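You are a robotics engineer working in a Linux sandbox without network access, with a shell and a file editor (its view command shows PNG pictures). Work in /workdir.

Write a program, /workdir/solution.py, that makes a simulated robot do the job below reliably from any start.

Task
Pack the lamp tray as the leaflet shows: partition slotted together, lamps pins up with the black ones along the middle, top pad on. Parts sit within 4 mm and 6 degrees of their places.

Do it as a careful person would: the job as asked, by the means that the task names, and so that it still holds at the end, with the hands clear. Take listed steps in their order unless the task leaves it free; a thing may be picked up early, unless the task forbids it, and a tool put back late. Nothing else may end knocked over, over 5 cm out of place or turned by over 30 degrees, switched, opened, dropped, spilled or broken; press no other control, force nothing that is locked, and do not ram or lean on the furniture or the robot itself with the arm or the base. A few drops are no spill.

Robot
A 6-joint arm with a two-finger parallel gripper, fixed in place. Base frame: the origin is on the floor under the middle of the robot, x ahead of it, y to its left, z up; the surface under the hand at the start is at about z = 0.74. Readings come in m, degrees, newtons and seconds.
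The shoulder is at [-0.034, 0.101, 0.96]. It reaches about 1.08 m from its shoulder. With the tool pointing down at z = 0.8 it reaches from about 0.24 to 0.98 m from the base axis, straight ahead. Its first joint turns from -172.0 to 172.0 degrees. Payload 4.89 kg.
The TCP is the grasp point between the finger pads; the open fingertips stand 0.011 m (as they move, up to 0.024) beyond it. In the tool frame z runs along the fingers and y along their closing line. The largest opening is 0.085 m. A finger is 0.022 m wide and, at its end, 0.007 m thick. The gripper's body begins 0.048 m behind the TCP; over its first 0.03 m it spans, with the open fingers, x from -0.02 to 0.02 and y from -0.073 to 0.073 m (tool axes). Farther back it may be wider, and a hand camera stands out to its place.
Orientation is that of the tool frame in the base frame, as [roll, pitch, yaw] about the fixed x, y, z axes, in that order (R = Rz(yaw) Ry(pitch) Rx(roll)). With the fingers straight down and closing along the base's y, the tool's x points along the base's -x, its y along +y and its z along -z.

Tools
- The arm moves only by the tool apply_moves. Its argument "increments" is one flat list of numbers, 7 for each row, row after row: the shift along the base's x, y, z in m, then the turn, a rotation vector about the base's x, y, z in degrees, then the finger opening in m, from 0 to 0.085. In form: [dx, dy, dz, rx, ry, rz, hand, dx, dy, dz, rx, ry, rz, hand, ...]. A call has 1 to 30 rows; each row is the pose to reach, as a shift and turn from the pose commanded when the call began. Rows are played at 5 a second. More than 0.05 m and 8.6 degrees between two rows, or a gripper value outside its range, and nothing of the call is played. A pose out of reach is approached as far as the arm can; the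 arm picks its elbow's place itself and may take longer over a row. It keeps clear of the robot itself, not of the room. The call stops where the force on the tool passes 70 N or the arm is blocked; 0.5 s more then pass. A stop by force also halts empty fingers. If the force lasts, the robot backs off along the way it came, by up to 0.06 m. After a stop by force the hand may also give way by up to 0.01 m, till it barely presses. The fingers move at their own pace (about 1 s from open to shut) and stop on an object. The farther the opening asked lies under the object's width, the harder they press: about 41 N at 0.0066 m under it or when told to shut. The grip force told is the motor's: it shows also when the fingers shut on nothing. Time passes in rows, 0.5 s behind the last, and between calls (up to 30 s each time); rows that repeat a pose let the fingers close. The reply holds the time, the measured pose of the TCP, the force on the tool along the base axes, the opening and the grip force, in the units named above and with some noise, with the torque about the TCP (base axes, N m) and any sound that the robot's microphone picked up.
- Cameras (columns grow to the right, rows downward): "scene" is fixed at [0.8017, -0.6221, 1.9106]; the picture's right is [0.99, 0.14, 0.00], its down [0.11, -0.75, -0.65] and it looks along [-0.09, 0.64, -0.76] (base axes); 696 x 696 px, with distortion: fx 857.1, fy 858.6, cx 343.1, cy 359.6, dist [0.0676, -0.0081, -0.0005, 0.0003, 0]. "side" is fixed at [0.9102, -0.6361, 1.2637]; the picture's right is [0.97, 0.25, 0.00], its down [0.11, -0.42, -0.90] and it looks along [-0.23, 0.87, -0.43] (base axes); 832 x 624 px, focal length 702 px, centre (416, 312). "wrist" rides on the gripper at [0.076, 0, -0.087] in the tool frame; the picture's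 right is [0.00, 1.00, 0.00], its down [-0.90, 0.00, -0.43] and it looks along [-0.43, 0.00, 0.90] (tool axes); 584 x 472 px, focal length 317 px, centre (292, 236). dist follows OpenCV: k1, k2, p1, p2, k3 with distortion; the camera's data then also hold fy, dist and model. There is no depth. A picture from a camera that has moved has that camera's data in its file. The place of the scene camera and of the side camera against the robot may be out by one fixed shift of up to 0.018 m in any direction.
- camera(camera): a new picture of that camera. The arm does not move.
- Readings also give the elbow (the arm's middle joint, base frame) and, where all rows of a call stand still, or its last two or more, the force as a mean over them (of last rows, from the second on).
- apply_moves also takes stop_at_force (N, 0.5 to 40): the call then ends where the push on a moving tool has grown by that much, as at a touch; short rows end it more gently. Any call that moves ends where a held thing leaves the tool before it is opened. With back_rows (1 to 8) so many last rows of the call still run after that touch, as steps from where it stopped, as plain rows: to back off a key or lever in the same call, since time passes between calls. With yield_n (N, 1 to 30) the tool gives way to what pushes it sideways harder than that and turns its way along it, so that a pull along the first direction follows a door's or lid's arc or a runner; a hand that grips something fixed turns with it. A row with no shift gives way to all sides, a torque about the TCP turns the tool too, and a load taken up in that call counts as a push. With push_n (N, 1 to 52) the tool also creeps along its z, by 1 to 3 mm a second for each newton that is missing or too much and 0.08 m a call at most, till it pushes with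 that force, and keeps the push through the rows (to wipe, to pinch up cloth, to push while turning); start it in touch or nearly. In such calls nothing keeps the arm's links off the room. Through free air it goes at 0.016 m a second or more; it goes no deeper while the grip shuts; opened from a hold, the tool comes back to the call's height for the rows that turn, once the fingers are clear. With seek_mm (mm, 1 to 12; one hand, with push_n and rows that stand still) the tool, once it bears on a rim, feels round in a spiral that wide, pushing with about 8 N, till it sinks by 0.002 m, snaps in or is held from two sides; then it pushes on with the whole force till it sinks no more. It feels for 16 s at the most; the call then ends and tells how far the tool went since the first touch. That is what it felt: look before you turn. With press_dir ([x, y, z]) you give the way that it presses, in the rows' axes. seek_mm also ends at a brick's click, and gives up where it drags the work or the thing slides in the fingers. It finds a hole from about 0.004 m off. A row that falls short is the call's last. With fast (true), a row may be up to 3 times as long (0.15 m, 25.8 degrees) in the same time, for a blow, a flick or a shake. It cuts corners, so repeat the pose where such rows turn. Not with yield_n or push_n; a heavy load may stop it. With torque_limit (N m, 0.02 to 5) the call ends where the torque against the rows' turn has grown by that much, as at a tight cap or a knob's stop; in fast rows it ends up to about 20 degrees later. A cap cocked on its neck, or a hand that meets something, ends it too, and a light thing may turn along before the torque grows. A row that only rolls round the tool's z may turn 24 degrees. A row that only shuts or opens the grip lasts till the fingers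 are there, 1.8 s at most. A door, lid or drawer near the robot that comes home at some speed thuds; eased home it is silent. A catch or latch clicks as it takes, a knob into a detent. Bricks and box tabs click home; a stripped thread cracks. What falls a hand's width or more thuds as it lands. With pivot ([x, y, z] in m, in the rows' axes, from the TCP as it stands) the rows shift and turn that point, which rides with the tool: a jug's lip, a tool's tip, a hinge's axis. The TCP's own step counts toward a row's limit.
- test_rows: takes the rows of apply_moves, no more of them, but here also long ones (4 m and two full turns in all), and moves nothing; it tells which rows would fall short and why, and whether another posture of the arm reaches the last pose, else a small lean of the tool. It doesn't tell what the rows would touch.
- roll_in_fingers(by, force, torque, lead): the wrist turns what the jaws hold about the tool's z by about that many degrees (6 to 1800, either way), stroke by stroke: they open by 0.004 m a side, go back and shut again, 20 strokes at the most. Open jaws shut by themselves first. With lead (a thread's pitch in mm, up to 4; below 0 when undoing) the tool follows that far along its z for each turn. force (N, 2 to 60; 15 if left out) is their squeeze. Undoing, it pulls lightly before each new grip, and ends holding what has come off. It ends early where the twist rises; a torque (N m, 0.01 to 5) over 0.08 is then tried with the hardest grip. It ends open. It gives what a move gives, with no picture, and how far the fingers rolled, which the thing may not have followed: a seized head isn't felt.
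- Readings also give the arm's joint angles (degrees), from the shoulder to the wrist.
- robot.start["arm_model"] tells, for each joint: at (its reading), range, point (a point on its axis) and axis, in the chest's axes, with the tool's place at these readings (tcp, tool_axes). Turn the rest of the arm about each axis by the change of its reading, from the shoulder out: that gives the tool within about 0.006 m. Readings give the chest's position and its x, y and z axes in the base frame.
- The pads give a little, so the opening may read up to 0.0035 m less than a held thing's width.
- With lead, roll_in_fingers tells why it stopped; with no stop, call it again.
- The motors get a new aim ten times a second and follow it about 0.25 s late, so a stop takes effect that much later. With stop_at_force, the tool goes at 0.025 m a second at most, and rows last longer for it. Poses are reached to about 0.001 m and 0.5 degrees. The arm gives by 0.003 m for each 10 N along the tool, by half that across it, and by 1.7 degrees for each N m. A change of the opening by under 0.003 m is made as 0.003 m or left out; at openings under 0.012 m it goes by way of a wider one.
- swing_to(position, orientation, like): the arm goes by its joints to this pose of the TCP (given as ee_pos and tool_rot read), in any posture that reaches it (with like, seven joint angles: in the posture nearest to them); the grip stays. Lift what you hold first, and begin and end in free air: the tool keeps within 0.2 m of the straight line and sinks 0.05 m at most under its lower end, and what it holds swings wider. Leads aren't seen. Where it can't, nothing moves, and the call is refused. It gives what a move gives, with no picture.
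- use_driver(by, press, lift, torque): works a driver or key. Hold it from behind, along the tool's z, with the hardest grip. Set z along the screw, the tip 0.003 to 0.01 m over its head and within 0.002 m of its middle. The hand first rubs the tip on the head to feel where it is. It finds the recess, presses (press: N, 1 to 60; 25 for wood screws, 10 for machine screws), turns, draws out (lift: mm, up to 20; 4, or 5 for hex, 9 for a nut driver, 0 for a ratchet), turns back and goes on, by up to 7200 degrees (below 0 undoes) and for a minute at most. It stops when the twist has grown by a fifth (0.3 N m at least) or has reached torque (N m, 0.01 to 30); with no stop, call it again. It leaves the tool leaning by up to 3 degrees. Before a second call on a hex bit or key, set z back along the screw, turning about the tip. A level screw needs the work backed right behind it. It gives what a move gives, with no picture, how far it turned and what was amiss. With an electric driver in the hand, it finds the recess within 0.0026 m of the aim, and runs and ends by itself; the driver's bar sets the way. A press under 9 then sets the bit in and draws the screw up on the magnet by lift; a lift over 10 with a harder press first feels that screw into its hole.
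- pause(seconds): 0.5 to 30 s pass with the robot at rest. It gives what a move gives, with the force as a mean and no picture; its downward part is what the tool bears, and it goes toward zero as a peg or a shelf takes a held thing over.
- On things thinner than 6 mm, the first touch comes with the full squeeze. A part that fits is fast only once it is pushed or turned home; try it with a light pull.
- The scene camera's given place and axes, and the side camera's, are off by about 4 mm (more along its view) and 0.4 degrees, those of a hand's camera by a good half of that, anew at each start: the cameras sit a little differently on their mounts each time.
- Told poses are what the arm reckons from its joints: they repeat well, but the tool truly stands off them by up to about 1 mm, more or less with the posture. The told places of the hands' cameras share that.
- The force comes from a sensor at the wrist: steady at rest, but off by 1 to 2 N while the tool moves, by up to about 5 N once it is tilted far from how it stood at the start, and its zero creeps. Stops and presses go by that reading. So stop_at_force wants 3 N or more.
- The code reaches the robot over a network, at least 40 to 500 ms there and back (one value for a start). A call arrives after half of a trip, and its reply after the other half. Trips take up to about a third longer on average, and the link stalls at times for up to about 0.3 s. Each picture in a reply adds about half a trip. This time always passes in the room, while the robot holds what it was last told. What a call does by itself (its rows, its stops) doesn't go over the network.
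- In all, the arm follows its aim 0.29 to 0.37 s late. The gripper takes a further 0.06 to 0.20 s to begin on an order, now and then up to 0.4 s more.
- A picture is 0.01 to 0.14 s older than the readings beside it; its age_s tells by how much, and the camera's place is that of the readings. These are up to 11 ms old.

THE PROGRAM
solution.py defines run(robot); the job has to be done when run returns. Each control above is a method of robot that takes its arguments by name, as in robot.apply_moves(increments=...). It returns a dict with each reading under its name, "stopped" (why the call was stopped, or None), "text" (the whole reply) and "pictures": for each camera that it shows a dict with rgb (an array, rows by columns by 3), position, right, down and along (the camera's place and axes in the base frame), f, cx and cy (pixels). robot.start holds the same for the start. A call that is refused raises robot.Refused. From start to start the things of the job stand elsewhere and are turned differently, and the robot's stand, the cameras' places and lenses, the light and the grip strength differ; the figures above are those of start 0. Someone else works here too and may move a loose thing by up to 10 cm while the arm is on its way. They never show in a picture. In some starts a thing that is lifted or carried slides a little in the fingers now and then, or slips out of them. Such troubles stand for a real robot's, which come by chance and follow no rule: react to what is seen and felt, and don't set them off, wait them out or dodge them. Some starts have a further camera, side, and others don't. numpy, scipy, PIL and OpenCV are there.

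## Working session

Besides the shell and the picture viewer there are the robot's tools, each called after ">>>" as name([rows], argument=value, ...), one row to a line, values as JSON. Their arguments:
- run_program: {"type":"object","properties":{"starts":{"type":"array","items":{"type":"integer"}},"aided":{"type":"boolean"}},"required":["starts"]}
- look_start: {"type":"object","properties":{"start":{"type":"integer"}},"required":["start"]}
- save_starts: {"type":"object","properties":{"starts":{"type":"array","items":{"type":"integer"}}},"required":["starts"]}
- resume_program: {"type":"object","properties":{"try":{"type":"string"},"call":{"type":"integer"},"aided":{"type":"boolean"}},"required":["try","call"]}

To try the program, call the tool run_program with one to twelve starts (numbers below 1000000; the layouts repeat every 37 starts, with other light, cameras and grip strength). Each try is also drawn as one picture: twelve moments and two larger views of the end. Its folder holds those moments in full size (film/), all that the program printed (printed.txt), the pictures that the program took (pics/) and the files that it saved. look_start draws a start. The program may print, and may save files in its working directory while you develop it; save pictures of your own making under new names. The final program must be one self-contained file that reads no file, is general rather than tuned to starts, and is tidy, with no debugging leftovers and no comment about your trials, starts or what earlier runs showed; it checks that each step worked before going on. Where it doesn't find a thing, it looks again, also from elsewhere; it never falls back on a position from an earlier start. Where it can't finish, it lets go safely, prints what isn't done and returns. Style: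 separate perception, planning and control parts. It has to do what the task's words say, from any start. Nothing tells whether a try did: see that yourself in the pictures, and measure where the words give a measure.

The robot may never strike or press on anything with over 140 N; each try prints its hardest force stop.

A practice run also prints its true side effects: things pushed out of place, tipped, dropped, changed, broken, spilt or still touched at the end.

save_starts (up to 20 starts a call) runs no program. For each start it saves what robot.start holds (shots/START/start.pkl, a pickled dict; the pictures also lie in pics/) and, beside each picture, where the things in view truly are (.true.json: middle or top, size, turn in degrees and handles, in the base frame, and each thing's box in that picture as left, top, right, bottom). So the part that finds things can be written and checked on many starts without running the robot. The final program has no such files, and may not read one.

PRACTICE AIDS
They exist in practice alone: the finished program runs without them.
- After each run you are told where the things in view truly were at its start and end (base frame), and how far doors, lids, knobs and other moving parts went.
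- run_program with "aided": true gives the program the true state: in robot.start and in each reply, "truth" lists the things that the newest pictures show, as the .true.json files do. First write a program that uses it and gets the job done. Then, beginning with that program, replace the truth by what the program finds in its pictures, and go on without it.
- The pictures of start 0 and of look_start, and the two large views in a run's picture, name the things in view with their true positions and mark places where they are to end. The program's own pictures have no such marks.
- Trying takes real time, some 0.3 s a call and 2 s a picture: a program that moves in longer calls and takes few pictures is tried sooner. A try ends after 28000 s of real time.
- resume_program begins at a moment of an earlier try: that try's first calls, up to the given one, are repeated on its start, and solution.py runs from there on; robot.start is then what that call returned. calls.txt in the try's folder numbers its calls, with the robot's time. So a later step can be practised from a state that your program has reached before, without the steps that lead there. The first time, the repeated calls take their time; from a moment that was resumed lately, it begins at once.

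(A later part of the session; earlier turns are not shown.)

```bash
cd /workdir && cat src/b_perception.py
```

```text
# ======================================================================================
# Perception
# ======================================================================================

NOMINAL_MOUNT = np.array([[0.0, -0.9026, -0.4305, 0.0757],
                          [1.0, 0.0, 0.0, 0.0],
                          [0.0, -0.4305, 0.9026, -0.0864],
                          [0.0, 0.0, 0.0, 1.0]])
BENCH_COLOUR = np.array([80, 95, 84], np.float32)
ON_BENCH = (0, 1, 5)
ANY_WAY = (0, 1, 2, 3, 4, 5)


def told_camera_pose(picture):
    pose = shift(*picture["position"])
    axes = np.array([picture["right"], picture["down"], picture["along"]]).T
    pose[:3, :3] = Rotation.from_matrix(axes).as_matrix()
    return pose


def nudge(step):
    """Pose for a small step: three shifts in metres, three turns in degrees."""
    return shift(*step[:3]) @ turn(step[3:])


def tints(rgb):
    """How warm and how green each pixel is, whatever its brightness."""
    red, green, blue = np.moveaxis(np.log(rgb + 4.0), -1, 0)
    return red - blue, 2 * green - red - blue


def soft(value, width):
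    return np.clip(value / width, -1, 1)


class View:
    """A picture, balanced on the bench's colour, with the pose and lens that it was taken with."""

    def __init__(self, picture, pose, tool=None, opening=None, slack=5):
        self.pose, self.tool = pose, tool
        self.focal = np.array([picture["f"], picture.get("fy", picture["f"])])
        self.centre = np.array([picture["cx"], picture["cy"]]) - 0.5
        self.distortion = picture.get("dist")
        self.rgb = self._balanced(picture["rgb"].astype(np.float32))
        self.clear = np.ones(self.rgb.shape[:2], np.float32)
        self.clear[:3] = self.clear[-3:] = self.clear[:, :3] = self.clear[:, -3:] = 0
        if tool is not None:
            self._mask_gripper(opening, slack)
        self._layers = {}

    @staticmethod
    def _balanced(rgb):
        coarse = cv2.blur(rgb, (5, 5))[::4, ::4]
        warmth, greenness = tints(coarse)
        bench = (greenness > 0.2) & (np.abs(warmth + 0.05) < 0.22) & (coarse[..., 1] > 45)
        if bench.sum() < 300:
            return rgb
        gain = BENCH_COLOUR / np.median(coarse[bench], axis=0)
        return (rgb * gain / gain[1] * np.clip(gain[1], 0.7, 1.4)).astype(np.float32)

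    def _mask_gripper(self, opening, slack):
        for solid in gripper_solids(opening):
            hull = cv2.convexHull(np.round(self.project(place(self.tool, solid))).astype(np.int32))
            cv2.fillConvexPoly(self.clear, hull, 0)
            cv2.polylines(self.clear, [hull], True, 0, 2 * slack)

    @property
    def eye(self):
        return self.pose[:3, 3]

    def project(self, points, pose=None):
        pose = self.pose if pose is None else pose
        local = (points - pose[:3, 3]) @ pose[:3, :3]
        flat = np.clip(local[..., :2] / np.maximum(local[..., 2:], 1e-3), -2.5, 2.5)
        if self.distortion is not None:
            k1, k2, p1, p2, k3 = self.distortion
            x, y = flat[..., 0], flat[..., 1]
            r = np.minimum(x * x + y * y, 1.0)
            gain = 1 + r * (k1 + r * (k2 + r * k3))
            flat = np.stack([x * gain + 2 * p1 * x * y + p2 * (r + 2 * x * x),
                             y * gain + 2 * p2 * x * y + p1 * (r + 2 * y * y)], -1)
        return flat * self.focal + self.centre

    def layer(self, name):
        """Edge images, and colour classes from -1 (surely not) to 1 (surely), 0 where unseen."""
        if not self._layers:
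            sharp = cv2.GaussianBlur(self.rgb, (0, 0), 0.6)
            smooth = cv2.GaussianBlur(self.rgb, (0, 0), 0.9)
            warmth, greenness = tints(smooth)
            light = smooth[..., 0] / BENCH_COLOUR[0]
            classes = {
                "bench": np.minimum.reduce([soft(greenness - 0.17, 0.04), soft(light - 0.3, 0.1),
                                            soft(0.24 - np.abs(warmth + 0.05), 0.05)]),
                "card": np.minimum(soft(warmth - 0.3, 0.08), soft(light - 0.4, 0.1)),
                "blue": soft(-0.4 - warmth, 0.1),
                "white": np.minimum.reduce([soft(light - 1.2, 0.15), soft(0.18 - greenness, 0.04),
                                            soft(0.24 - np.abs(warmth - 0.06), 0.05)]),
                "paper": np.minimum(soft(light - 1.75, 0.15), soft(0.3 - warmth, 0.05)),
                "black": np.minimum(soft(0.68 - smooth[..., 1] / BENCH_COLOUR[1], 0.08),
                                    soft(0.22 - greenness, 0.08)),
            }
            warm = sharp[..., 0] - 0.85 * sharp[..., 2]
            classes["glow"] = np.clip(warm / 50, 0, 1.5)
            self._layers = {key: value * self.clear for key, value in classes.items()}
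            self._layers.update(warm=warm, colour=sharp, clear=self.clear)
        return self._layers[name]

    def sample(self, name, pixels, interpolation=cv2.INTER_LINEAR):
        image = self.layer(name)
        grid = pixels.astype(np.float32).reshape(pixels.shape[0], -1, 2)
        values = cv2.remap(image, grid, None, interpolation)
        return values.reshape(pixels.shape[:-1] + image.shape[2:])

    def at(self, name, points):
        return self.sample(name, self.project(points))

    def share(self, name, points):
        """The part of the points in sight that show a colour class; None if few are in sight."""
        seen = self.at("clear", points) > 0.9
        if seen.mean() < 0.3:
            return None
        return float((self.at(name, points)[seen] > 0).mean())


# ---- coarse search: slide a set of colour probes over the bench -----------------------

def patch(xs, ys, z, spacing=0.008):
    axes = [np.linspace(a, b, max(1, round(abs(b - a) / spacing) + 1)) for a, b in (xs, ys)]
    return np.array([(x, y, z) for x in axes[0] for y in axes[1]])


def border(length, width, z):
    sides = [patch((-length, length), (s * width, s * width), z) for s in (1, -1)]
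    return np.vstack(sides + [patch((s * length, s * length), (-width, width), z) for s in (1, -1)])


def disc(radius, z):
    return np.vstack([ring((0, 0, z), radius * share, count)
                      for share, count in ((1.0, 16), (0.65, 10), (0.3, 5))])


def scan(view, probes, bench_z, centre, radius, step, yaws, count, apart, least):
    """Best poses for probes of (colour class, points at one height, weight), best first."""
    extent = max(np.linalg.norm(points[:, :2], axis=1).max() for _, points, _ in probes)
    rim, half = int(extent / step) + 2, int(radius / step)
    ticks = step * np.arange(-half - rim, half + rim + 1)
    xs, ys = np.meshgrid(centre[0] + ticks, centre[1] + ticks)
    plans = [view.at(name, np.dstack([xs, ys, np.full_like(xs, bench_z + points[0, 2])]))
             for name, points, _ in probes]
    total = sum(abs(weight) for _, _, weight in probes)
    size = cv2.getOptimalDFTSize(len(ticks))
    spectra = [cv2.dft(np.pad(plan, (0, size - len(ticks)))) for plan in plans]
    best = np.full((2 * half + 1, 2 * half + 1), -1.0, np.float32)
    best_yaw = np.zeros_like(best)
    for yaw in yaws:
        product = 0
        for spectrum, (_, points, weight) in zip(spectra, probes):
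            cells = np.round(place(turn(Z * yaw), points)[:, :2] / step).astype(int) + rim
            kernel = np.zeros((size, size), np.float32)
            np.add.at(kernel, (cells[:, 1], cells[:, 0]), weight / total / len(points))
            product = product + cv2.mulSpectrums(spectrum, cv2.dft(kernel), 0, conjB=True)
        score = cv2.idft(product, flags=cv2.DFT_SCALE)[:len(best), :len(best)]
        best_yaw[score > best] = yaw
        best = np.maximum(best, score)
    best = 0.95 * best + 0.05 * cv2.GaussianBlur(best, (0, 0), 2)
    found = []
    while len(found) < count and best.max() > least:
        row, column = np.unravel_index(best.argmax(), best.shape)
        position = xs[row + rim, column + rim], ys[row + rim, column + rim], bench_z
        found.append((upright(position, best_yaw[row, column]), float(best[row, column])))
        cv2.circle(best, (int(column), int(row)), int(apart / step), -1.0, -1)
    return found


def scan_tray(view, bench_z, centre, radius):
    length, width = TRAY.OUTER
    probes = [("card", patch((-0.1, 0.1), (-0.06, 0.06), 0.02, 0.012), 0.5)]
    for z in (0.002, TRAY.HEIGHT):
        probes += [("card", border(length - 0.005, width - 0.004, z), 1.0),
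                   ("card", border(length + 0.007, width + 0.007, z), -1.0)]
    return scan(view, probes, bench_z, centre, radius, 0.004, range(0, 180, 4), 3, 0.08, 0.2)


def scan_pad(view, bench_z, centre, radius):
    length, width = PAD.HALF
    top = PAD.THICKNESS
    holes = np.vstack([ring(hole, 0.007, 6) for hole in PAD.holes])
    webs = np.vstack([ring(hole, 0.022, 8) for hole in PAD.holes])
    probes = [("card", holes, -1.0), ("card", webs, 1.0),
              ("card", border(length + 0.007, width + 0.007, top), -0.5)]
    return scan(view, probes, bench_z, centre, radius, 0.004, range(0, 180, 4), 2, 0.1, 0.3)


def scan_clutter(view, bench_z, centre, radius):
    """Places that look like a mix of card and blue, the size of the strips' rack."""
    probes = [("card", disc(0.06, 0.02), 1.0), ("blue", disc(0.06, 0.02), 1.0),
              ("bench", disc(0.07, 0.01), -0.5), ("bench", ring((0, 0, 0), 0.125, 48), 0.5)]
    return scan(view, probes, bench_z, centre, radius, 0.006, [0], 10, 0.1, -0.1)


def scan_strips(view, strips, foot_z, centre, radius, yaws):
    """Places for a set of (strip, sideways offset) that stand side by side on their edges."""
    tops, flanks, ends, beyond = [], [], [], []
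    for strip, y in strips:
        half, top = strip.length / 2, strip.HEIGHT
        tops.append(patch((-half, half), (y, y), top, 0.002))
        for side in (1, -1):
            flanks.append(tops[-1] + side * 0.004 * Y)
            ends.append(patch((side * (half - 0.014), side * (half - 0.002)), (y, y), top, 0.002))
            beyond.append(ends[-1] + side * 0.016 * X)
    probes = [("glow", np.vstack(points), weight)
              for points, weight in ((tops, 1.0), (flanks, -1.0), (ends, 0.3), (beyond, -0.3))]
    return scan(view, probes, foot_z, centre, radius, 0.002, yaws, 3, 0.02, 0.04)


def scan_leaflets(view, bench_z, centre, radius):
    def line(low, high, rise):
        run = rise * LEAFLET.RUN / LEAFLET.RISE
        return patch((low, high), (run, run), rise)

    half = LEAFLET.WIDTH / 2
    probes = [("paper", line(-half, half, -0.012), -1.0),
              ("paper", line(-half, half, LEAFLET.RISE + 0.012), -1.0)]
    for rise in (0.008, 0.09, 0.18, LEAFLET.RISE - 0.008):
        beside = np.vstack([line(s * (half + 0.008), s * (half + 0.03), rise) for s in (1, -1)])
        probes += [("paper", line(0.005 - half, half - 0.005, rise), 0.8), ("paper", beside, -0.3)]
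    return scan(view, probes, bench_z, centre, radius, 0.008, range(0, 360, 3), 2, 0.4, 0.45)


def scan_lamps(view, colour, bench_z, centre, radius):
    probes = [(colour, disc(0.019, 0.008), 1.0), (colour, disc(0.007, 0.042), 0.5),
              (colour, ring((0, 0, 0.008), 0.032, 32), -1.0),
              (colour, ring((0, 0, 0.05), 0.03, 32), -0.3),
              ("bench", ring((0, 0, 0.004), 0.034, 32), 0.5)]
    return scan(view, probes, bench_z, centre, radius, 0.003, [0], 20, 0.04, 0.35)


# ---- fine fit: pull a shape's edges onto those of the picture --------------------------

@dataclass
class Fit:
    pose: np.ndarray
    support: float = 0.0
    spread: float = 1.0

    def good(self, support=0.5, spread=0.0005):
        return self.support >= support and self.spread <= spread


@dataclass
class Matches:
    points: np.ndarray
    targets: np.ndarray
    normals: np.ndarray
    weights: np.ndarray

    def misses(self, pixels):
        return ((pixels - self.targets) * self.normals).sum(1)


def match_edges(view, shape, pose, reach, hiders=()):
    """For each edge sample in sight, the best picture edge within reach pixels across it."""
    samples = shape.outline(place(inverse(pose), view.eye))
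    points = place(pose, samples[:, :3])
    seen = np.ones(len(points), bool)
    for other in hiders:
        back = inverse(other.pose)
        seen &= ~other.shape.hides(place(back, view.eye), place(back, points))
    if len(points):
        seen &= view.at("clear", points) > 0.99
    samples, points = samples[seen], points[seen]
    if not len(points):
        return Matches(np.zeros((0, 3)), np.zeros((0, 2)), np.zeros((0, 2)), np.zeros(0))
    pixels = view.project(points)
    along, outward = (view.project(place(pose, samples[:, :3] + 1e-4 * samples[:, k:k + 3])) - pixels
                      for k in (3, 6))
    along = unit(along)
    normals = along[:, ::-1] * (1, -1)
    normals *= np.where((normals * outward).sum(1) < 0, -1, 1)[:, None]

    steps = np.arange(-reach - 1.0, reach + 1.01, 0.5)
    lines = pixels[:, None] + steps[None, :, None] * normals[:, None]
    signed = shape.channel == "warm"
    profile = np.mean([view.sample("warm" if signed else "colour", lines + k * along[:, None],
                                   cv2.INTER_CUBIC) for k in (-1, 0, 1)], axis=0)
    slope = profile[:, :-2] - profile[:, 2:]
    if not signed:
        slope = np.linalg.norm(slope + 2 * (slope - slope.mean(-1, keepdims=True)), axis=-1) / 2
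    steps = steps[1:-1]
    before, here, after = slope[:, :-2], slope[:, 1:-1], slope[:, 2:]
    merit = np.where((here >= before) & (here >= after), here, 0) * (1 - 0.4 * (steps[1:-1] / reach) ** 2)
    rows, peak = np.arange(len(points)), merit.argmax(1)
    before, here, after = before[rows, peak], here[rows, peak], after[rows, peak]
    fraction = np.clip(0.5 * (before - after) / (before - 2 * here + after - 1e-6), -0.5, 0.5)
    offsets = steps[1:-1][peak] + 0.5 * fraction
    weights = np.clip((here - 2.0) / 8.0, 0, 1) * (merit[rows, peak] > 0)
    return Matches(samples[:, :3], pixels + offsets[:, None] * normals, normals, weights)


def solve(misses, sigmas, start, tolerance):
    """Robust least squares with a Gaussian prior; returns the step and its covariance."""
    def terms(scaled):
        values = misses(scaled * sigmas)
        robust = np.sign(values) * tolerance * np.sqrt(np.log1p((values / tolerance) ** 2))
        return np.r_[robust / 0.5, scaled]

    result = least_squares(terms, start / sigmas, method="lm", max_nfev=25 * len(sigmas), xtol=1e-4)
    return result.x * sigmas, np.linalg.inv(result.jac.T @ result.jac) * np.outer(sigmas, sigmas)


def fit_shape(view, shape, pose, free=ON_BENCH, reaches=(8, 5, 3, 2), hiders=(), sigmas=(0.01, 5.0),
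              frame=None):
    """Fit a pose to a picture along the free axes (0-2 shifts, 3-5 turns) of its own or a frame."""
    free, frame = list(free), pose if frame is None else frame
    in_frame = inverse(frame) @ pose
    scale = np.repeat(sigmas, 3)[free]
    values, covariance, matches = np.zeros(len(free)), np.diag(scale ** 2), None

    def posed(values):
        step = np.zeros(6)
        step[free] = values
        return frame @ nudge(step) @ in_frame

    def misses(values):
        return matches.misses(view.project(place(posed(values), matches.points)))

    for reach in reaches:
        matches = match_edges(view, shape, posed(values), reach, hiders)
        if np.count_nonzero(matches.weights) < 12:
            return Fit(pose)
        values, covariance = solve(lambda v: misses(v) * matches.weights, scale, values, reach / 4)
    support = np.mean((np.abs(misses(values)) < 0.9) & (matches.weights > 0.1))
    spread = max(np.sqrt(covariance[k, k]) for k, axis in enumerate(free) if axis < 3)
    return Fit(posed(values), float(support), float(spread))


def calibrate(views, tray, mount):
    """Find the hand camera's true mount and the tray's pose from several views of the tray."""
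    sigmas = np.r_[[0.004] * 3, [0.3] * 3, 0.02, 0.02, 0.001, 5.0]
    values = np.zeros(10)

    def unpack(values):
        return mount @ nudge(values[:6]), tray @ nudge(np.r_[values[6:9], 0, 0, values[9]])

    def misses(values):
        new_mount, new_tray = unpack(values)
        return [m.misses(view.project(place(new_tray, m.points), view.tool @ new_mount))
                for view, m in zip(views, matches)]

    for reach in (12, 8, 5, 3, 2, 2):
        new_mount, new_tray = unpack(values)
        for view in views:
            view.pose = view.tool @ new_mount
        matches = [match_edges(view, TRAY, new_tray, reach) for view in views]
        weights = np.concatenate([m.weights for m in matches])
        values, _ = solve(lambda v: np.concatenate(misses(v)) * weights, sigmas, values, reach / 4)
    support = min(np.mean((np.abs(miss) < 0.9) & (m.weights > 0.1)) if len(miss) else 0.0
                  for miss, m in zip(misses(values), matches))
    return (*unpack(values), float(support))


def find_pins(view, lamp, pose, reach=0.003):
    """A lamp's pose from its pair of pins, and how clearly they stand out."""
    step, half = 0.00025, 64
    ticks = step * np.arange(-half, half + 1)
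    xs, ys = np.meshgrid(ticks, ticks)
    top = view.at("colour", place(pose, np.dstack([xs, ys, np.full_like(xs, lamp.HEIGHT)])))
    light = np.log(top.mean(-1) + 10) * (1 if lamp.colour == "black" else -1)
    inner, outer = (cv2.GaussianBlur(light, (0, 0), sigma / step) for sigma in (0.0012, 0.0022))
    spots = inner - outer
    span = int(reach / step)
    best = (-1.0, 0, 0, 0)
    for yaw in np.arange(0, 180, 1.0):
        offset = lamp.PIN_OFFSET / step * turn(Z * yaw)[:2, 0]
        first, second = (cv2.getRectSubPix(spots, (2 * span + 1,) * 2, tuple(half + side * offset))
                         for side in (1, -1))
        score = (first + second) / 2 - np.abs(first - second) / 8
        row, column = np.unravel_index(score.argmax(), score.shape)
        best = max(best, (float(score[row, column]), yaw, column - span, row - span))
    strength, yaw, column, row = best
    return pose @ upright((step * column, step * row, 0), yaw), strength


# ---- finding the things -----------------------------------------------------------------

def spot_rack(view, bench_z, centre, radius, others, strips):
    """The likeliest place of the rack, by the strips that stand in it."""
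    seeds = [pose for pose, _ in scan_clutter(view, bench_z, centre, radius)
             if all(distance(pose, other) > 0.14 for other in others)]
    found = [hit for seed in seeds[:5] for hit in
             scan_strips(view, strips, bench_z + RACK.FLOOR, origin(seed), 0.05, range(0, 360, 2))]
    return max(found, key=lambda hit: hit[1])[0] @ shift(z=-RACK.FLOOR) if found else None


def spot_lamps(view, lamp, bench_z, centre, radius, hiders=()):
    """Upright lamps of one colour whose outlines fit a close picture."""
    fits = [fit_shape(view, lamp, pose, (0, 1), (9, 5, 3, 2), hiders)
            for pose, score in scan_lamps(view, lamp.colour, bench_z, centre, radius) if score > 0.5]
    return [fit.pose for fit in fits if fit.good(0.6, 0.001)]


def fit_strip(view, strip, pose, hiders, reach=0.015):
    """Fit a standing strip: sideways by its top edges, then lengthwise by its ends and slots."""
    pose = fit_shape(view, strip, pose, (1, 5), (6, 4, 2), hiders).pose
    offsets = np.arange(-reach, reach, 0.0002)
    points = np.zeros((len(strip.marks), len(offsets), 3))
    points[..., 0], points[..., 2] = strip.marks[:, None] + offsets, strip.HEIGHT
    before, after = (view.at("colour", place(pose, points + side * 0.0006 * X)) for side in (-1, 1))
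    steps = np.sqrt(np.linalg.norm(before - after, axis=2) * view.at("clear", place(pose, points)))
    pose = pose @ shift(offsets[steps.sum(0).argmax()])
    return fit_shape(view, strip, pose, ON_BENCH, (2, 2), hiders)
```

```bash
cd /workdir && cat src/c_planning.py
```

```text
# ======================================================================================
# Planning
# ======================================================================================

FINGERS_DOWN = np.diag([-1.0, 1.0, -1.0, 1.0])
LIFT = 0.08


@dataclass(frozen=True, eq=False)
class Slot:
    """A part's place in the tray's frame, whose y points away from the robot."""

    shape: Shape
    pose: np.ndarray


def packing_order():
    """The leaflet's steps: long strips, short strips, three rows of lamps, pad."""
    floor = TRAY.FLOOR
    slots = [Slot(LONG_STRIP, shift(0, side * PITCH / 2, floor)) for side in (1, -1)]
    slots += [Slot(SHORT_STRIP, upright((x, 0, floor), 90)) for x in (0, -PITCH, PITCH)]
    for y, colour in zip(CELL_ROWS[::-1], ("white", "black", "white")):
        slots += [Slot(LAMPS[colour], shift(x, y, floor)) for x in CELL_COLUMNS]
    return slots + [Slot(PAD, shift(z=floor + Strip.HEIGHT))]


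class Bench:
    """Where everything was last seen."""

    def __init__(self, tray):
        self.height = tray[2, 3]
        self.tray = Thing(TRAY, tray)
        self.fixtures, self.loose, self.packed = [], [], []

    def contents(self):
        return [Thing(slot.shape, self.tray.pose @ slot.pose) for slot in self.packed]

    def things(self, but=None):
        everything = [self.tray] + self.contents() + self.fixtures + self.loose
        return [thing for thing in everything if thing is not but]


def hand_pose(position, heading, tilt=0.0):
    """The tool with its camera looking along a heading and its fingers tilted that way."""
    return upright(position, heading) @ turn(-tilt * Y) @ FINGERS_DOWN


def raised(pose, height):
    return shift(z=height) @ pose


@functools.lru_cache
def gripper_points(opening):
    return np.vstack([fill(solid) for solid in gripper_solids(opening)])


def clearance(points, radii, things):
    """The least gap between some balls and the boxes of some things."""
    least = 0.1
    for thing in things:
        local = place(inverse(thing.pose), points)
        for low, high in thing.shape.boxes:
            outside = np.maximum(low - local, local - high)
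            gaps = np.linalg.norm(np.maximum(outside, 0), axis=1) + np.minimum(outside.max(1), 0)
            least = min(least, (gaps - radii).min())
    return least


@dataclass
class Posture:
    swing: float
    roll: float
    stretch: float
    joints: np.ndarray


class Arm:
    """The arm's postures in closed form, with its sizes read from the arm model."""

    ROLL_LIMIT, LEAST_STRETCH, STRETCH_SPARE = 168.0, 0.16, 0.006
    JOINT_RADIUS, COLUMN_RADIUS = 0.06, 0.14
    BODY = np.array([(0.076, 0.0, -0.095, 0.033), (0.045, 0.0, -0.11, 0.025),
                     (0.0, 0.0, -0.11, 0.045), (0.0, 0.0, -0.15, 0.045), (0.0, 0.0, -0.19, 0.045)])

    def __init__(self, start):
        model, chest = start["arm_model"], np.array(start["chest position"])
        self.base, shoulder, _, elbow, wrist, knuckle, _ = chest + model["point"]
        across, forward, down = (np.array(model["axis"][k]) for k in (1, 5, 6))
        tcp = chest + model["tcp"]
        self.hand = (tcp - knuckle) @ down
        centre = tcp - self.hand * down
        self.offset = (centre - self.base) @ across
        self.link = abs((centre - wrist) @ forward)
        self.length = sum(np.linalg.norm(np.cross(end - begin, across))
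                          for begin, end in ((shoulder, elbow), (elbow, wrist)))

    def outward(self, position):
        return unit((position - self.base) * (1, 1, 0))

    def posture(self, tool):
        back, down = -tool[:3, 0], tool[:3, 2]
        centre = origin(tool) - self.hand * down
        radius = max(np.linalg.norm((centre - self.base)[:2]), self.offset)
        swing = bearing(centre - self.base) - np.degrees(np.arcsin(self.offset / radius))
        across = turn(Z * swing)[:3, 1]
        forward = unit(np.cross(down, across))
        knuckle = centre - self.link * forward
        wrist = knuckle - self.offset * across
        roll = np.degrees(np.arctan2(np.cross(forward, back) @ down, forward @ back))
        return Posture(swing, roll, np.linalg.norm(wrist - self.base),
                       np.array([centre, knuckle, wrist]))

    def reaches(self, tool):
        posture = self.posture(tool)
        return (self.LEAST_STRETCH < posture.stretch < self.length - self.STRETCH_SPARE
                and abs(posture.roll) < self.ROLL_LIMIT)

    def drawn_in(self, tool):
        """The pose itself, or the nearest one toward the base that the arm can stretch to."""
        while self.posture(tool).stretch > self.length - self.STRETCH_SPARE:
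            tool = shift(*(-0.002 * self.outward(origin(tool)))) @ tool
        return tool

    def clearance(self, tool, opening, things, floor, cargo=None):
        """The least gap of the hand, the wrist and what is carried to things and to the bench."""
        points = gripper_points(opening)
        if cargo is not None:
            points = np.vstack([points, place(cargo.pose, cargo.shape.hull)])
        radii = np.r_[np.zeros(len(points)), self.BODY[:, 3], [self.JOINT_RADIUS] * 3]
        points = np.vstack([place(tool, np.vstack([points, self.BODY[:, :3]])),
                            self.posture(tool).joints])
        above_bench = (points[:, 2] - 1.5 * radii).min() - floor
        off_column = (np.linalg.norm((points - self.base)[:-2, :2], axis=1) - radii[:-2]).min()
        return min(clearance(points, radii, things), above_bench, off_column - self.COLUMN_RADIUS)

    def _split(self, tool):
        """Position, swing from the vertical, and heading as the last joint's range has it."""
        down = tool[:3, 2]
        swing = unit(np.cross(down, Z)) * np.degrees(np.arccos(np.clip(-down[2], -1, 1)))
        posture = self.posture(tool)
        about = posture.swing - posture.roll
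        heading = about + wrap(bearing(-(turn(-swing) @ tool)[:3, 0]) - about)
        return np.r_[origin(tool), swing, heading]

    def path(self, stops, step=0.04, step_angle=7.5):
        """Rows through some poses, easing in and out, within the arm's reach and range."""
        keys = np.array([self._split(tool) for tool in stops])
        legs = np.diff(keys, axis=0)
        rows = np.maximum(np.linalg.norm(legs[:, :3], axis=1) / step,
                          (np.linalg.norm(legs[:, 3:6], axis=1) + np.abs(legs[:, 6])) / step_angle)
        run = np.r_[0, np.cumsum(rows + 1e-6)]
        pace = np.r_[0.4, np.ones(int(run[-1])), 0.7, 0.3]
        stations = np.cumsum(pace) / pace.sum() * run[-1]
        keys = np.array([np.interp(stations, run, column) for column in keys.T]).T
        return [self.drawn_in(shift(*key[:3]) @ turn(key[3:6]) @ hand_pose((0, 0, 0), key[6]))
                for key in keys]

    def route(self, start, goal, opening, bench, cargo=None):
        """A path that keeps off everything, by a higher and nearer way if need be."""
        things = bench.things()

        def gap(tool):
            return self.clearance(tool, opening, things, bench.height, cargo)

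        wanted = min(0.012, gap(start) - 0.002, gap(goal) - 0.002)
        routes = []
        for rise, retreat in ((0, 0), (0.03, 0), (0.05, 0.06), (0.1, 0.12)):
            detours = [shift(*(rise * Z - retreat * self.outward(origin(end)))) @ end
                       for end in (start, goal)]
            rows = self.path([start, *detours, goal])
            routes.append((min(map(gap, rows)), rows))
            if routes[-1][0] >= wanted:
                break
        return max(routes, key=lambda route: route[0])[1]

    def viewpoint(self, target, heading, span, slant, opening, bench, tilt=0.0, cargo=None):
        """A free pose whose camera sees the target from span away, slant off the fingers' line."""
        sight = span * np.array([-np.sin(np.radians(slant)), 0, np.cos(np.radians(slant))])
        stand_off = shift(*-(origin(NOMINAL_MOUNT) + sight))
        things = bench.things()
        options = itertools.product(range(-180, 180, 15), range(0, 46, 5), (0, 0.03, 0.06, 0.12))
        for veer, lean, rise in sorted(options, key=lambda o: abs(o[0]) / 3 + o[1] + 300 * o[2]):
            tool = raised(hand_pose(target, heading + veer, tilt + lean) @ stand_off, rise)
            if self.reaches(tool) and self.clearance(tool, opening, things, bench.height, cargo) > 0.01:
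                return tool
        return self.drawn_in(hand_pose(target + 0.25 * Z, bearing(self.outward(target))))


@dataclass(frozen=True)
class Hold:
    """How a kind of part is gripped: fingertip height on it, its width there, finger openings."""

    height: float
    width: float
    approach: float
    release: float
    headings: tuple
    slides: tuple = (0.0,)
    leans: tuple = (0,)


HOLDS = {
    Strip: Hold(0.017, 0.003, 0.018, 0.014, (0, 180)),
    Lamp: Hold(0.0365, 0.0218, 0.038, 0.029, tuple(range(0, 360, 15))),
    Pad: Hold(0.016, 0.005, 0.03, 0.013, (90, 270), (0.0, -0.02, 0.02), tuple(range(-32, 33, 4))),
}
TILTS = range(-36, 37, 4)


def hold_of(shape):
    return HOLDS[type(shape)]


def grip_on(shape, heading, tilt, slide=0.0, lean=0.0):
    """The tool's pose in a part's frame, with the fingertips' lower corner at the hold's height."""
    hold = hold_of(shape)
    tip = shift(slide, 0, hold.height + FINGER_WIDTH / 2 * abs(np.sin(np.radians(tilt))))
    hand = hand_pose((0, 0, 0), 0, tilt) @ shift(z=-finger_reach(hold.width))
    return turn(Z * heading) @ tip @ turn(X * lean) @ hand


@dataclass
class Transfer:
    """The tool's pose in the part's frame as it takes the part and as it carries it.

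    The two differ for a part that only a leaning hand reaches: it swings into line when lifted.
    The seat is the slot, either way round.
    """

    take: np.ndarray
    grip: np.ndarray
    seat: np.ndarray


def workable(arm, tool):
    return arm.reaches(tool) and arm.reaches(raised(tool, LIFT / 2))


def plan_transfer(arm, bench, part, slot, tool):
    """The most upright grip that takes a part from its place to its slot, or None."""
    hold = hold_of(part.shape)
    at_pick, at_slot = bench.things(but=part), bench.things()
    roll_now = arm.posture(tool).roll

    def awkwardness(option):
        tilt, slide, lean = option
        return np.hypot(tilt, 1.5 * lean) + 400 * abs(slide) + (6 if lean else 0)

    for tilt, slide, lean in sorted(itertools.product(TILTS, hold.slides, hold.leans), key=awkwardness):
        options = []
        for heading, flip in itertools.product(hold.headings, (0, 180)):
            transfer = Transfer(grip_on(part.shape, heading, tilt, slide, lean),
                                grip_on(part.shape, heading, tilt, slide), slot.pose @ turn(Z * flip))
            pick, put = part.pose @ transfer.take, bench.tray.pose @ transfer.seat @ transfer.grip
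            if workable(arm, pick) and workable(arm, put):
                gap = min(arm.clearance(put, hold.release, at_slot, bench.height),
                          arm.clearance(pick, hold.approach, at_pick, bench.height))
                first, second = arm.posture(pick).roll, arm.posture(put).roll
                turning = abs(first - roll_now) + abs(second - first) + abs(second)
                if gap > 0.0005:
                    options.append((turning - 100000 * min(gap, 0.003), transfer))
        if options:
            return min(options, key=lambda option: option[0])[1]
    return None
```

```bash
cd /workdir && cat src/d_control.py src/e_job.py dev/footer.py dev/tools.py dev/show.py dev/build.sh
```

```text
# ======================================================================================
# Control
# ======================================================================================

class Hand:
    """Moves the tool and the fingers, and takes the pictures."""

    ROWS_PER_CALL = 20
    GUARD_FORCE = 6.0

    def __init__(self, robot):
        self.robot, self.reading = robot, robot.start
        self.arm = Arm(robot.start)
        self.mount = NOMINAL_MOUNT
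        self.opening = FULL_OPENING
        self.cargo = None

    @property
    def tool(self):
        pose = shift(*self.reading["ee_pos"])
        pose[:3, :3] = Rotation.from_euler("xyz", self.reading["tool_rot"], degrees=True).as_matrix()
        return pose

    @property
    def width(self):
        return float(np.clip(self.reading["width"], 0, FULL_OPENING))

    def holds(self, shape):
        return hold_of(shape).width - 0.002 < self.width < hold_of(shape).width + 0.003

    def look(self):
        picture = self.robot.camera(camera="wrist")["pictures"]["wrist"]
        tool = told_camera_pose(picture) @ inverse(NOMINAL_MOUNT)
        tool[:3, 3] = self.reading["ee_pos"]
        return View(picture, tool @ self.mount, tool, self.width)

    def overlook(self, camera):
        picture = self.robot.camera(camera=camera)["pictures"][camera]
        return View(picture, told_camera_pose(picture))

    def play(self, poses, **guards):
        """Go through poses, one a row; False if the call was stopped."""
        for first in range(0, len(poses), self.ROWS_PER_CALL):
            tool = self.tool
            rows = [[*(origin(pose) - origin(tool)), *rotation_between(tool, pose), self.opening]
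                    for pose in poses[first:first + self.ROWS_PER_CALL]]
            self.reading = self.robot.apply_moves(increments=np.ravel(rows).tolist(), **guards)
            if self.reading["stopped"]:
                return False
        return True

    def travel(self, goal, bench, opening=None):
        """Go to a pose above the things on the bench."""
        self.opening = self.opening if opening is None else opening
        for _ in range(3):
            rows = self.arm.route(self.tool, goal, round(self.width, 2), bench, self.cargo)
            self.play(rows + rows[-1:])
            if distance(self.tool, rows[-1]) < 0.004:
                return True
        return False

    def slide(self, goal, step=0.015, **guards):
        """Go straight to a pose that is near."""
        return self.play(self.arm.path([self.tool, goal], step, 200 * step), **guards)

    def feel_to(self, goal, step=0.003, force=GUARD_FORCE):
        """Go slowly to a pose, stopping at a touch; returns how far short the tool ended."""
        self.slide(goal, step, stop_at_force=force)
        return distance(self.tool, goal)

    def settle(self, goal, tolerance=0.0004, via=()):
        """Reach a pose closely: the joints stick, so each try comes in slowly from aside."""
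        aside = goal @ nudge([0.002, 0.002, -0.003, 0.4, 0.4, 0.8])
        for _ in range(4):
            self.play(self.arm.path([self.tool, *via, aside], 0.015, 4.0)
                      + self.arm.path([aside, goal], 0.0015, 0.4))
            via = ()
            miss = (origin(self.tool) - origin(goal))[:2]
            if np.linalg.norm(miss) < tolerance and np.linalg.norm(rotation_between(self.tool, goal)) < 0.5:
                break

    def set_fingers(self, opening):
        self.opening = opening
        self.play([self.tool])

    def rise(self, height, step=0.015):
        return self.slide(self.arm.drawn_in(raised(self.tool, height)), step)


# ======================================================================================
# The job
# ======================================================================================

BENCH_HEIGHT = 0.74
WORK_CENTRE, WORK_RADIUS = (0.7, 0.15), 0.65
CALIBRATION_VIEWS = ((-100, 0, 0, 0), (-50, 25, 0, 0), (0, 0, -0.03, -0.11), (0, 0, -0.03, 0.11),
                     (50, 25, 0, 0), (100, 0, 0, 0))


class Unfinished(Exception):
    """The job cannot be taken further."""


class Job:
    def __init__(self, robot):
        self.hand = Hand(robot)
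        self.arm = self.hand.arm
        self.bench = None

    # ---- finding ------------------------------------------------------------------------

    def view_of(self, target, span, slant=15.0, heading=None, tilt=0.0, opening=None):
        hand = self.hand
        if heading is None:
            heading = bearing(self.arm.outward(target))
        opening = hand.opening if opening is None else opening
        pose = self.arm.viewpoint(target, heading, span, slant, opening, self.bench, tilt, hand.cargo)
        hand.travel(pose, self.bench, opening)
        return hand.look()

    def survey(self):
        view = self.hand.overlook("scene")
        area = (BENCH_HEIGHT, WORK_CENTRE, WORK_RADIUS)
        self.bench = bench = Bench(scan_tray(view, *area)[0][0])
        bench.fixtures = [Thing(LEAFLET, pose @ LEAFLET.LEAN) for pose, _ in scan_leaflets(view, *area)[:1]]
        rough = fit_shape(view, TRAY, bench.tray.pose, reaches=(4, 3, 2)).pose
        self.calibrate()
        view.pose = shift(*(origin(bench.tray.pose) - origin(rough))) @ view.pose
        area = (bench.height, WORK_CENTRE, WORK_RADIUS)
        bench.fixtures = [Thing(LEAFLET, pose @ LEAFLET.LEAN) for pose, _ in scan_leaflets(view, *area)[:1]]
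        pad = scan_pad(view, *area)[0][0]
        rack = spot_rack(view, *area, [pad, bench.tray.pose], RACK_ORDER)
        bench.fixtures.append(Thing(RACK, rack))
        bench.loose = [Thing(PAD, pad)]
        bench.loose += [Thing(strip, rack @ shift(0, y, RACK.FLOOR)) for strip, y in RACK_ORDER]

    def calibrate(self):
        bench = self.bench
        for _ in range(3):
            view = self.view_of(origin(bench.tray.pose), 0.32, opening=0.06)
            tray = scan_tray(view, BENCH_HEIGHT, origin(bench.tray.pose), 0.15)[0][0]
            bench.tray.pose = fit_shape(view, TRAY, tray, reaches=(12, 8, 5, 3)).pose
            target = origin(bench.tray.pose) + TRAY.HEIGHT * Z
            ahead = bearing(self.arm.outward(target))
            views = [self.view_of(target + turn(Z * (ahead + veer))[:3, :3] @ (forward, aside, 0),
                                  0.22, 12.0, ahead + veer, tilt)
                     for veer, tilt, forward, aside in CALIBRATION_VIEWS]
            mount, tray, support = calibrate(views, bench.tray.pose, NOMINAL_MOUNT)
            say("calibrated", (inverse(NOMINAL_MOUNT) @ mount), tray, support)
            if support > 0.5:
                if tray[:3, 1] @ self.arm.outward(origin(tray)) < 0:
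                    tray = tray @ turn(Z * 180)
                self.hand.mount, bench.tray.pose, bench.height = mount, tray, tray[2, 3]
                return
        raise Unfinished("the tray was not found")

    def find_strip(self, strip):
        bench = self.bench
        part = [thing for thing in bench.loose if thing.shape is strip][-1]
        heading = yaw_of(part.pose)
        if abs(wrap(heading - bearing(self.arm.outward(origin(part.pose))))) > 90:
            heading += 180
        near_end = origin(part.pose) - turn(Z * heading)[:3, 0] * strip.length / 2 + strip.HEIGHT * Z
        view = self.view_of(near_end, 0.17, 0.0, heading, opening=0.04)
        rack = bench.fixtures[-1]
        strips = [thing for thing in bench.loose if isinstance(thing.shape, Strip)]
        order = [(thing.shape, (inverse(rack.pose) @ thing.pose)[1, 3]) for thing in strips]
        yaw = round(yaw_of(rack.pose))
        hits = scan_strips(view, order, bench.height + RACK.FLOOR, origin(rack.pose), 0.03, range(yaw - 6, yaw + 7))
        rack.pose = hits[0][0] @ shift(z=-RACK.FLOOR)
        for thing, (_, y) in zip(strips, order):
            thing.pose = rack.pose @ shift(0, y, RACK.FLOOR)
        fit = fit_strip(view, strip, part.pose, bench.things(but=part))
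        say("strip", fit.pose, fit.support, fit.spread, hits[0][1])
        if not fit.good(0.6):
            return None
        part.pose = fit.pose
        return part

    def note_lamps(self, view, centre, radius):
        bench = self.bench
        for lamp in LAMPS.values():
            for pose in spot_lamps(view, lamp, bench.height, centre, radius, [bench.tray]):
                if clearance(place(pose, [0.01 * Z]), 0.01, [bench.tray] + bench.fixtures) < 0 or \
                        np.all(np.abs((inverse(bench.tray.pose) @ pose)[:2, 3]) < TRAY.OUTER):
                    continue
                bench.loose = [thing for thing in bench.loose if distance(thing.pose, pose) > 0.04]
                bench.loose.append(Thing(lamp, pose))

    def search_lamps(self, lamp):
        bench, visited = self.bench, []
        hints = scan_lamps(self.hand.overlook("scene"), lamp.colour, bench.height, WORK_CENTRE, WORK_RADIUS)
        tray = origin(bench.tray.pose)
        ahead = bearing(self.arm.outward(tray))
        grid = [place(turn(Z * (ahead + veer)), (radius, 0, bench.height)) + self.arm.base * (1, 1, 0)
                for veer in (20, 45, -5, -30) for radius in (0.75, 0.55, 0.35)]
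        stations = [min(grid, key=lambda g: np.linalg.norm(g - origin(pose))) for pose, score in hints[:4] if score > 0.6] + grid
        for station in stations:
            if any(station is other for other in visited):
                continue
            visited.append(station)
            self.note_lamps(self.view_of(station, 0.34, 10.0), station, 0.3)
            say("search", station, [t for t in bench.loose if isinstance(t.shape, Lamp)])
            if any(thing.shape is lamp for thing in bench.loose):
                return True
        return False

    def find_lamp(self, lamp):
        bench = self.bench
        if not any(thing.shape is lamp for thing in bench.loose) and not self.search_lamps(lamp):
            return None
        known = [thing for thing in bench.loose if thing.shape is lamp]
        guess = min(known, key=lambda thing: distance(thing.pose, bench.tray.pose)).pose
        for slant in (12.0, 24.0):
            view = self.view_of(origin(guess) + lamp.HEIGHT * Z, 0.15, slant, opening=hold_of(lamp).approach)
            bench.loose = [thing for thing in bench.loose if distance(thing.pose, guess) > 0.03]
            self.note_lamps(view, origin(guess), 0.2)
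            for part in bench.loose:
                if part.shape is lamp and distance(part.pose, guess) < 0.03:
                    pins, strength = find_pins(view, lamp, part.pose)
                    say("lamp", part.pose, pins, strength)
                    part.pose = upright(origin(part.pose), yaw_of(pins))
                    if strength > 0.08:
                        return part
        return None

    def find_pad(self, pad):
        bench = self.bench
        part = [thing for thing in bench.loose if thing.shape is pad][0]
        view = self.view_of(origin(part.pose), 0.25, 15.0, opening=0.05)
        pose = scan_pad(view, bench.height, origin(part.pose), 0.15)[0][0]
        fit = fit_shape(view, pad, pose)
        say("pad", fit.pose, fit.support, fit.spread)
        if not fit.good(0.6):
            return None
        part.pose = fit.pose
        return part

    # ---- moving parts -------------------------------------------------------------------

    def pick(self, part, transfer):
        hand, bench, hold = self.hand, self.bench, hold_of(part.shape)
        take = part.pose @ transfer.take
        hand.travel(self.arm.drawn_in(raised(take, 0.06)), bench, hold.approach)
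        hand.settle(raised(take, 0.03), 0.001)
        if hand.feel_to(take, 0.005) > 0.003:
            hand.rise(LIFT)
            return False
        hand.set_fingers(0.0)
        grip = inverse(part.pose) @ hand.tool @ inverse(transfer.take) @ transfer.grip
        hand.cargo = Thing(part.shape, inverse(grip))
        hand.cargo.pose = shift(y=-hand.cargo.pose[1, 3]) @ hand.cargo.pose
        say("gripped", hand.width, hand.cargo.pose)
        bench.loose.remove(part)
        hand.rise(0.03, 0.006)
        hand.rise(LIFT - 0.03)
        if isinstance(part.shape, Strip):
            hand.look()
        return hand.holds(part.shape)

    def put(self, slot, transfer):
        hand, bench, hold = self.hand, self.bench, hold_of(slot.shape)

        def goal():
            return bench.tray.pose @ transfer.seat @ inverse(hand.cargo.pose)

        for _ in range(3):
            back = 0.0 if isinstance(slot.shape, Lamp) else 0.045
            hand.travel(raised(goal(), LIFT) @ shift(back), bench)
            view = hand.look()
            held = Thing(slot.shape, view.tool @ hand.cargo.pose)
            fit = fit_shape(view, TRAY, bench.tray.pose, reaches=(4, 3, 2), hiders=bench.contents() + [held])
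            say("tray", inverse(bench.tray.pose) @ fit.pose, fit.support, fit.spread)
            if fit.good():
                bench.tray.pose = fit.pose
            if slot.shape is PAD:
                fit = fit_shape(view, PAD, held.pose, ANY_WAY, (16, 12, 8, 5, 3, 2), frame=view.tool)
                say("in hand", inverse(held.pose) @ fit.pose, fit.support, fit.spread)
                hand.cargo.pose = inverse(view.tool) @ fit.pose
            hand.settle(raised(goal(), 0.048), via=[raised(goal(), 0.07)])
            if not isinstance(slot.shape, Lamp):
                hand.look()
            short = hand.feel_to(goal())
            say("lowered", short, hand.reading["force"], hand.reading["torque"])
            if short < 0.003:
                break
            hand.slide(raised(goal(), LIFT))
        else:
            raise Unfinished("blocked")
        hand.set_fingers(hold.release)
        hand.cargo = None
        bench.packed.append(slot)
        hand.rise(0.03, 0.008)
        hand.rise(LIFT - 0.03)
        hand.look()
        return True

    def pack(self, slot):
        finder = {Strip: self.find_strip, Lamp: self.find_lamp, Pad: self.find_pad}[type(slot.shape)]
        for _ in range(3):
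            part = finder(slot.shape)
            if part is None:
                continue
            transfer = plan_transfer(self.arm, self.bench, part, slot, self.hand.tool)
            if transfer is None:
                raise Unfinished("out of reach")
            if self.pick(part, transfer):
                self.put(slot, transfer)
                return
            self.hand.cargo = None
        raise Unfinished("not packed")

    def run(self):
        self.survey()
        for slot in packing_order():
            self.pack(slot)
        self.hand.rise(0.1)


def run(robot):
    try:
        Job(robot).run()
    except Unfinished as reason:
        print("Not done:", reason)


# DEV ONLY
import pickle as _pk, time as _tm, copy as _cp, traceback as _tb
_LOG = []
_JOB = [None]
def _fmt(a):
    if isinstance(a, np.ndarray) and a.shape == (4, 4):
        r = Rotation.from_matrix(a[:3, :3]).as_rotvec(degrees=True)
        return "[%.1f %.1f %.1f | %.1f %.1f %.1f]" % (*(a[:3, 3] * 1e3), *r)
    if isinstance(a, (float, np.floating)):
        return "%.4f" % a
    if isinstance(a, Thing): return a.shape.name + _fmt(a.pose)
    if isinstance(a, Fit): return "Fit(%s %.2f %.2fmm)" % (_fmt(a.pose), a.support, a.spread * 1e3)
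    if isinstance(a, (list, tuple)): return "(" + " ".join(map(_fmt, a)) + ")"
    return str(a)
def say(*a):
    print("   ", *map(_fmt, a))
_run = run
def run(robot):
    count = [0]
    class Spy:
        start = robot.start
        Refused = robot.Refused
        def __getattr__(self, name):
            def call(**kw):
                count[0] += 1
                o = getattr(robot, name)(**kw)
                if name == "camera":
                    j = _JOB[0]; b = j.bench
                    pic = o["pictures"][kw["camera"]]
                    _LOG.append(dict(call=count[0], camera=kw["camera"], meta={k: v for k, v in pic.items() if k != "rgb"},
                        png=cv2.imencode(".png", pic["rgb"])[1], reading={k: v for k, v in j.hand.reading.items() if k not in ("pictures", "text")},
                        mount=j.hand.mount, cargo=j.hand.cargo and (j.hand.cargo.shape.name, j.hand.cargo.pose),
                        things=b and [(t.shape.name, t.pose) for t in b.things()], packed=b and len(b.packed), truth=o.get("truth")))
                    print("PIC", len(_LOG) - 1, "call", count[0], kw["camera"], "t", j.hand.reading["time"])
                elif o.get("stopped"):
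                    print("STOP call", count[0], o["stopped"][:90], o["ee_pos"], o["force"], o["torque"], o["width"])
                elif "sound" in o.get("text", "") or "heard" in o.get("text", ""):
                    print("SOUND call", count[0], o["text"][-200:])
                return o
            return call
    init = Job.__init__
    def spy_init(self, r):
        init(self, r); _JOB[0] = self
    Job.__init__ = spy_init
    t0 = _tm.process_time()
    try:
        _run(Spy())
    except Exception:
        print(_tb.format_exc())
    finally:
        Job.__init__ = init
        _pk.dump(_LOG, open("log.pkl", "wb"))
        print("cpu", _tm.process_time() - t0, "calls", count[0], "pics", len(_LOG))
import subprocess;subprocess.run(['bash','/workdir/dev/build.sh'])
import pickle,json,time,re,glob
from sol import *
from mont import mont
np.set_printoptions(precision=4,suppress=True,linewidth=200)
def start(i):
    s=pickle.load(open(f'/workdir/shots/{i}/start.pkl','rb'));t=json.load(open(f'/workdir/shots/{i}/pics/000_scene.true.json'))['things']
    return s,t
def canvas(v,k=1): return cv2.resize(np.clip(v.rgb,0,255).astype(np.uint8),None,fx=k,fy=k,interpolation=cv2.INTER_CUBIC)
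def dots(im,v,P,col=(255,0,0),k=1):
    for u in v.project(P):
        if abs(u).max()<2000: cv2.circle(im,tuple(np.round(((u+.5)*k-.5)*16).astype(int).tolist()),8,col,-1,cv2.LINE_AA,4)
def draw(im,v,shape,pose,col=(255,0,0),k=1):
    dots(im,v,place(pose,shape.outline(place(inverse(pose),v.eye))[:,:3]),col,k)
SHAPES={s.name:s for s in (TRAY,PAD,RACK,LEAFLET,LONG_STRIP,SHORT_STRIP,*LAMPS.values())}
from sol import _fmt as fmt
class Log:
    def __init__(s,n,k="*"):
        s.dir=glob.glob(f'/workdir/runs/{n:03d}_start{k}')[0];s.L=pickle.load(open(s.dir+'/log.pkl','rb'))
    def __len__(s): return len(s.L)
    def view(s,i,mount=None):
        e=s.L[i];pic=dict(e['meta'],rgb=cv2.imdecode(e['png'],1))
        if e['camera']!='wrist': return View(pic,told_camera_pose(pic))
        tool=told_camera_pose(pic)@inverse(NOMINAL_MOUNT);tool[:3,3]=e['reading']['ee_pos']
        return View(pic,tool@(e['mount'] if mount is None else mount),tool,float(np.clip(e['reading']['width'],0,.085)))
    def things(s,i): return [Thing(SHAPES[n],p) for n,p in s.L[i]['things'] or []]
    def cargo(s,i):
        c=s.L[i]['cargo'];return c and Thing(SHAPES[c[0]],c[1])
    def show(s,idx,out='v/a.png',cols=3,scale=1,overlay=False):
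        ims=[]
        for i in idx:
            v=s.view(i);im=canvas(v)
            if overlay:
                for t in s.things(i):
                    if len(t.shape.edges) or isinstance(t.shape,Lamp): draw(im,v,t.shape,t.pose)
                c=s.cargo(i)
                if c and v.tool is not None: draw(im,v,c.shape,v.tool@c.pose,(0,255,255))
            ims.append(im)
        mont(ims,'/workdir/'+out,cols,scale,labels=list(idx))
import sys
from tools import *
a=sys.argv[1:];ov='o' in a;a=[int(x) for x in a if x!='o']
Log(a[0],a[1]).show(a[2:],overlay=ov,cols=3 if len(a)<12 else 4,scale=1 if len(a)<12 else .75)
cd /workdir; cat src/*.py dev/footer.py > ${1:-dev/sol.py}
```

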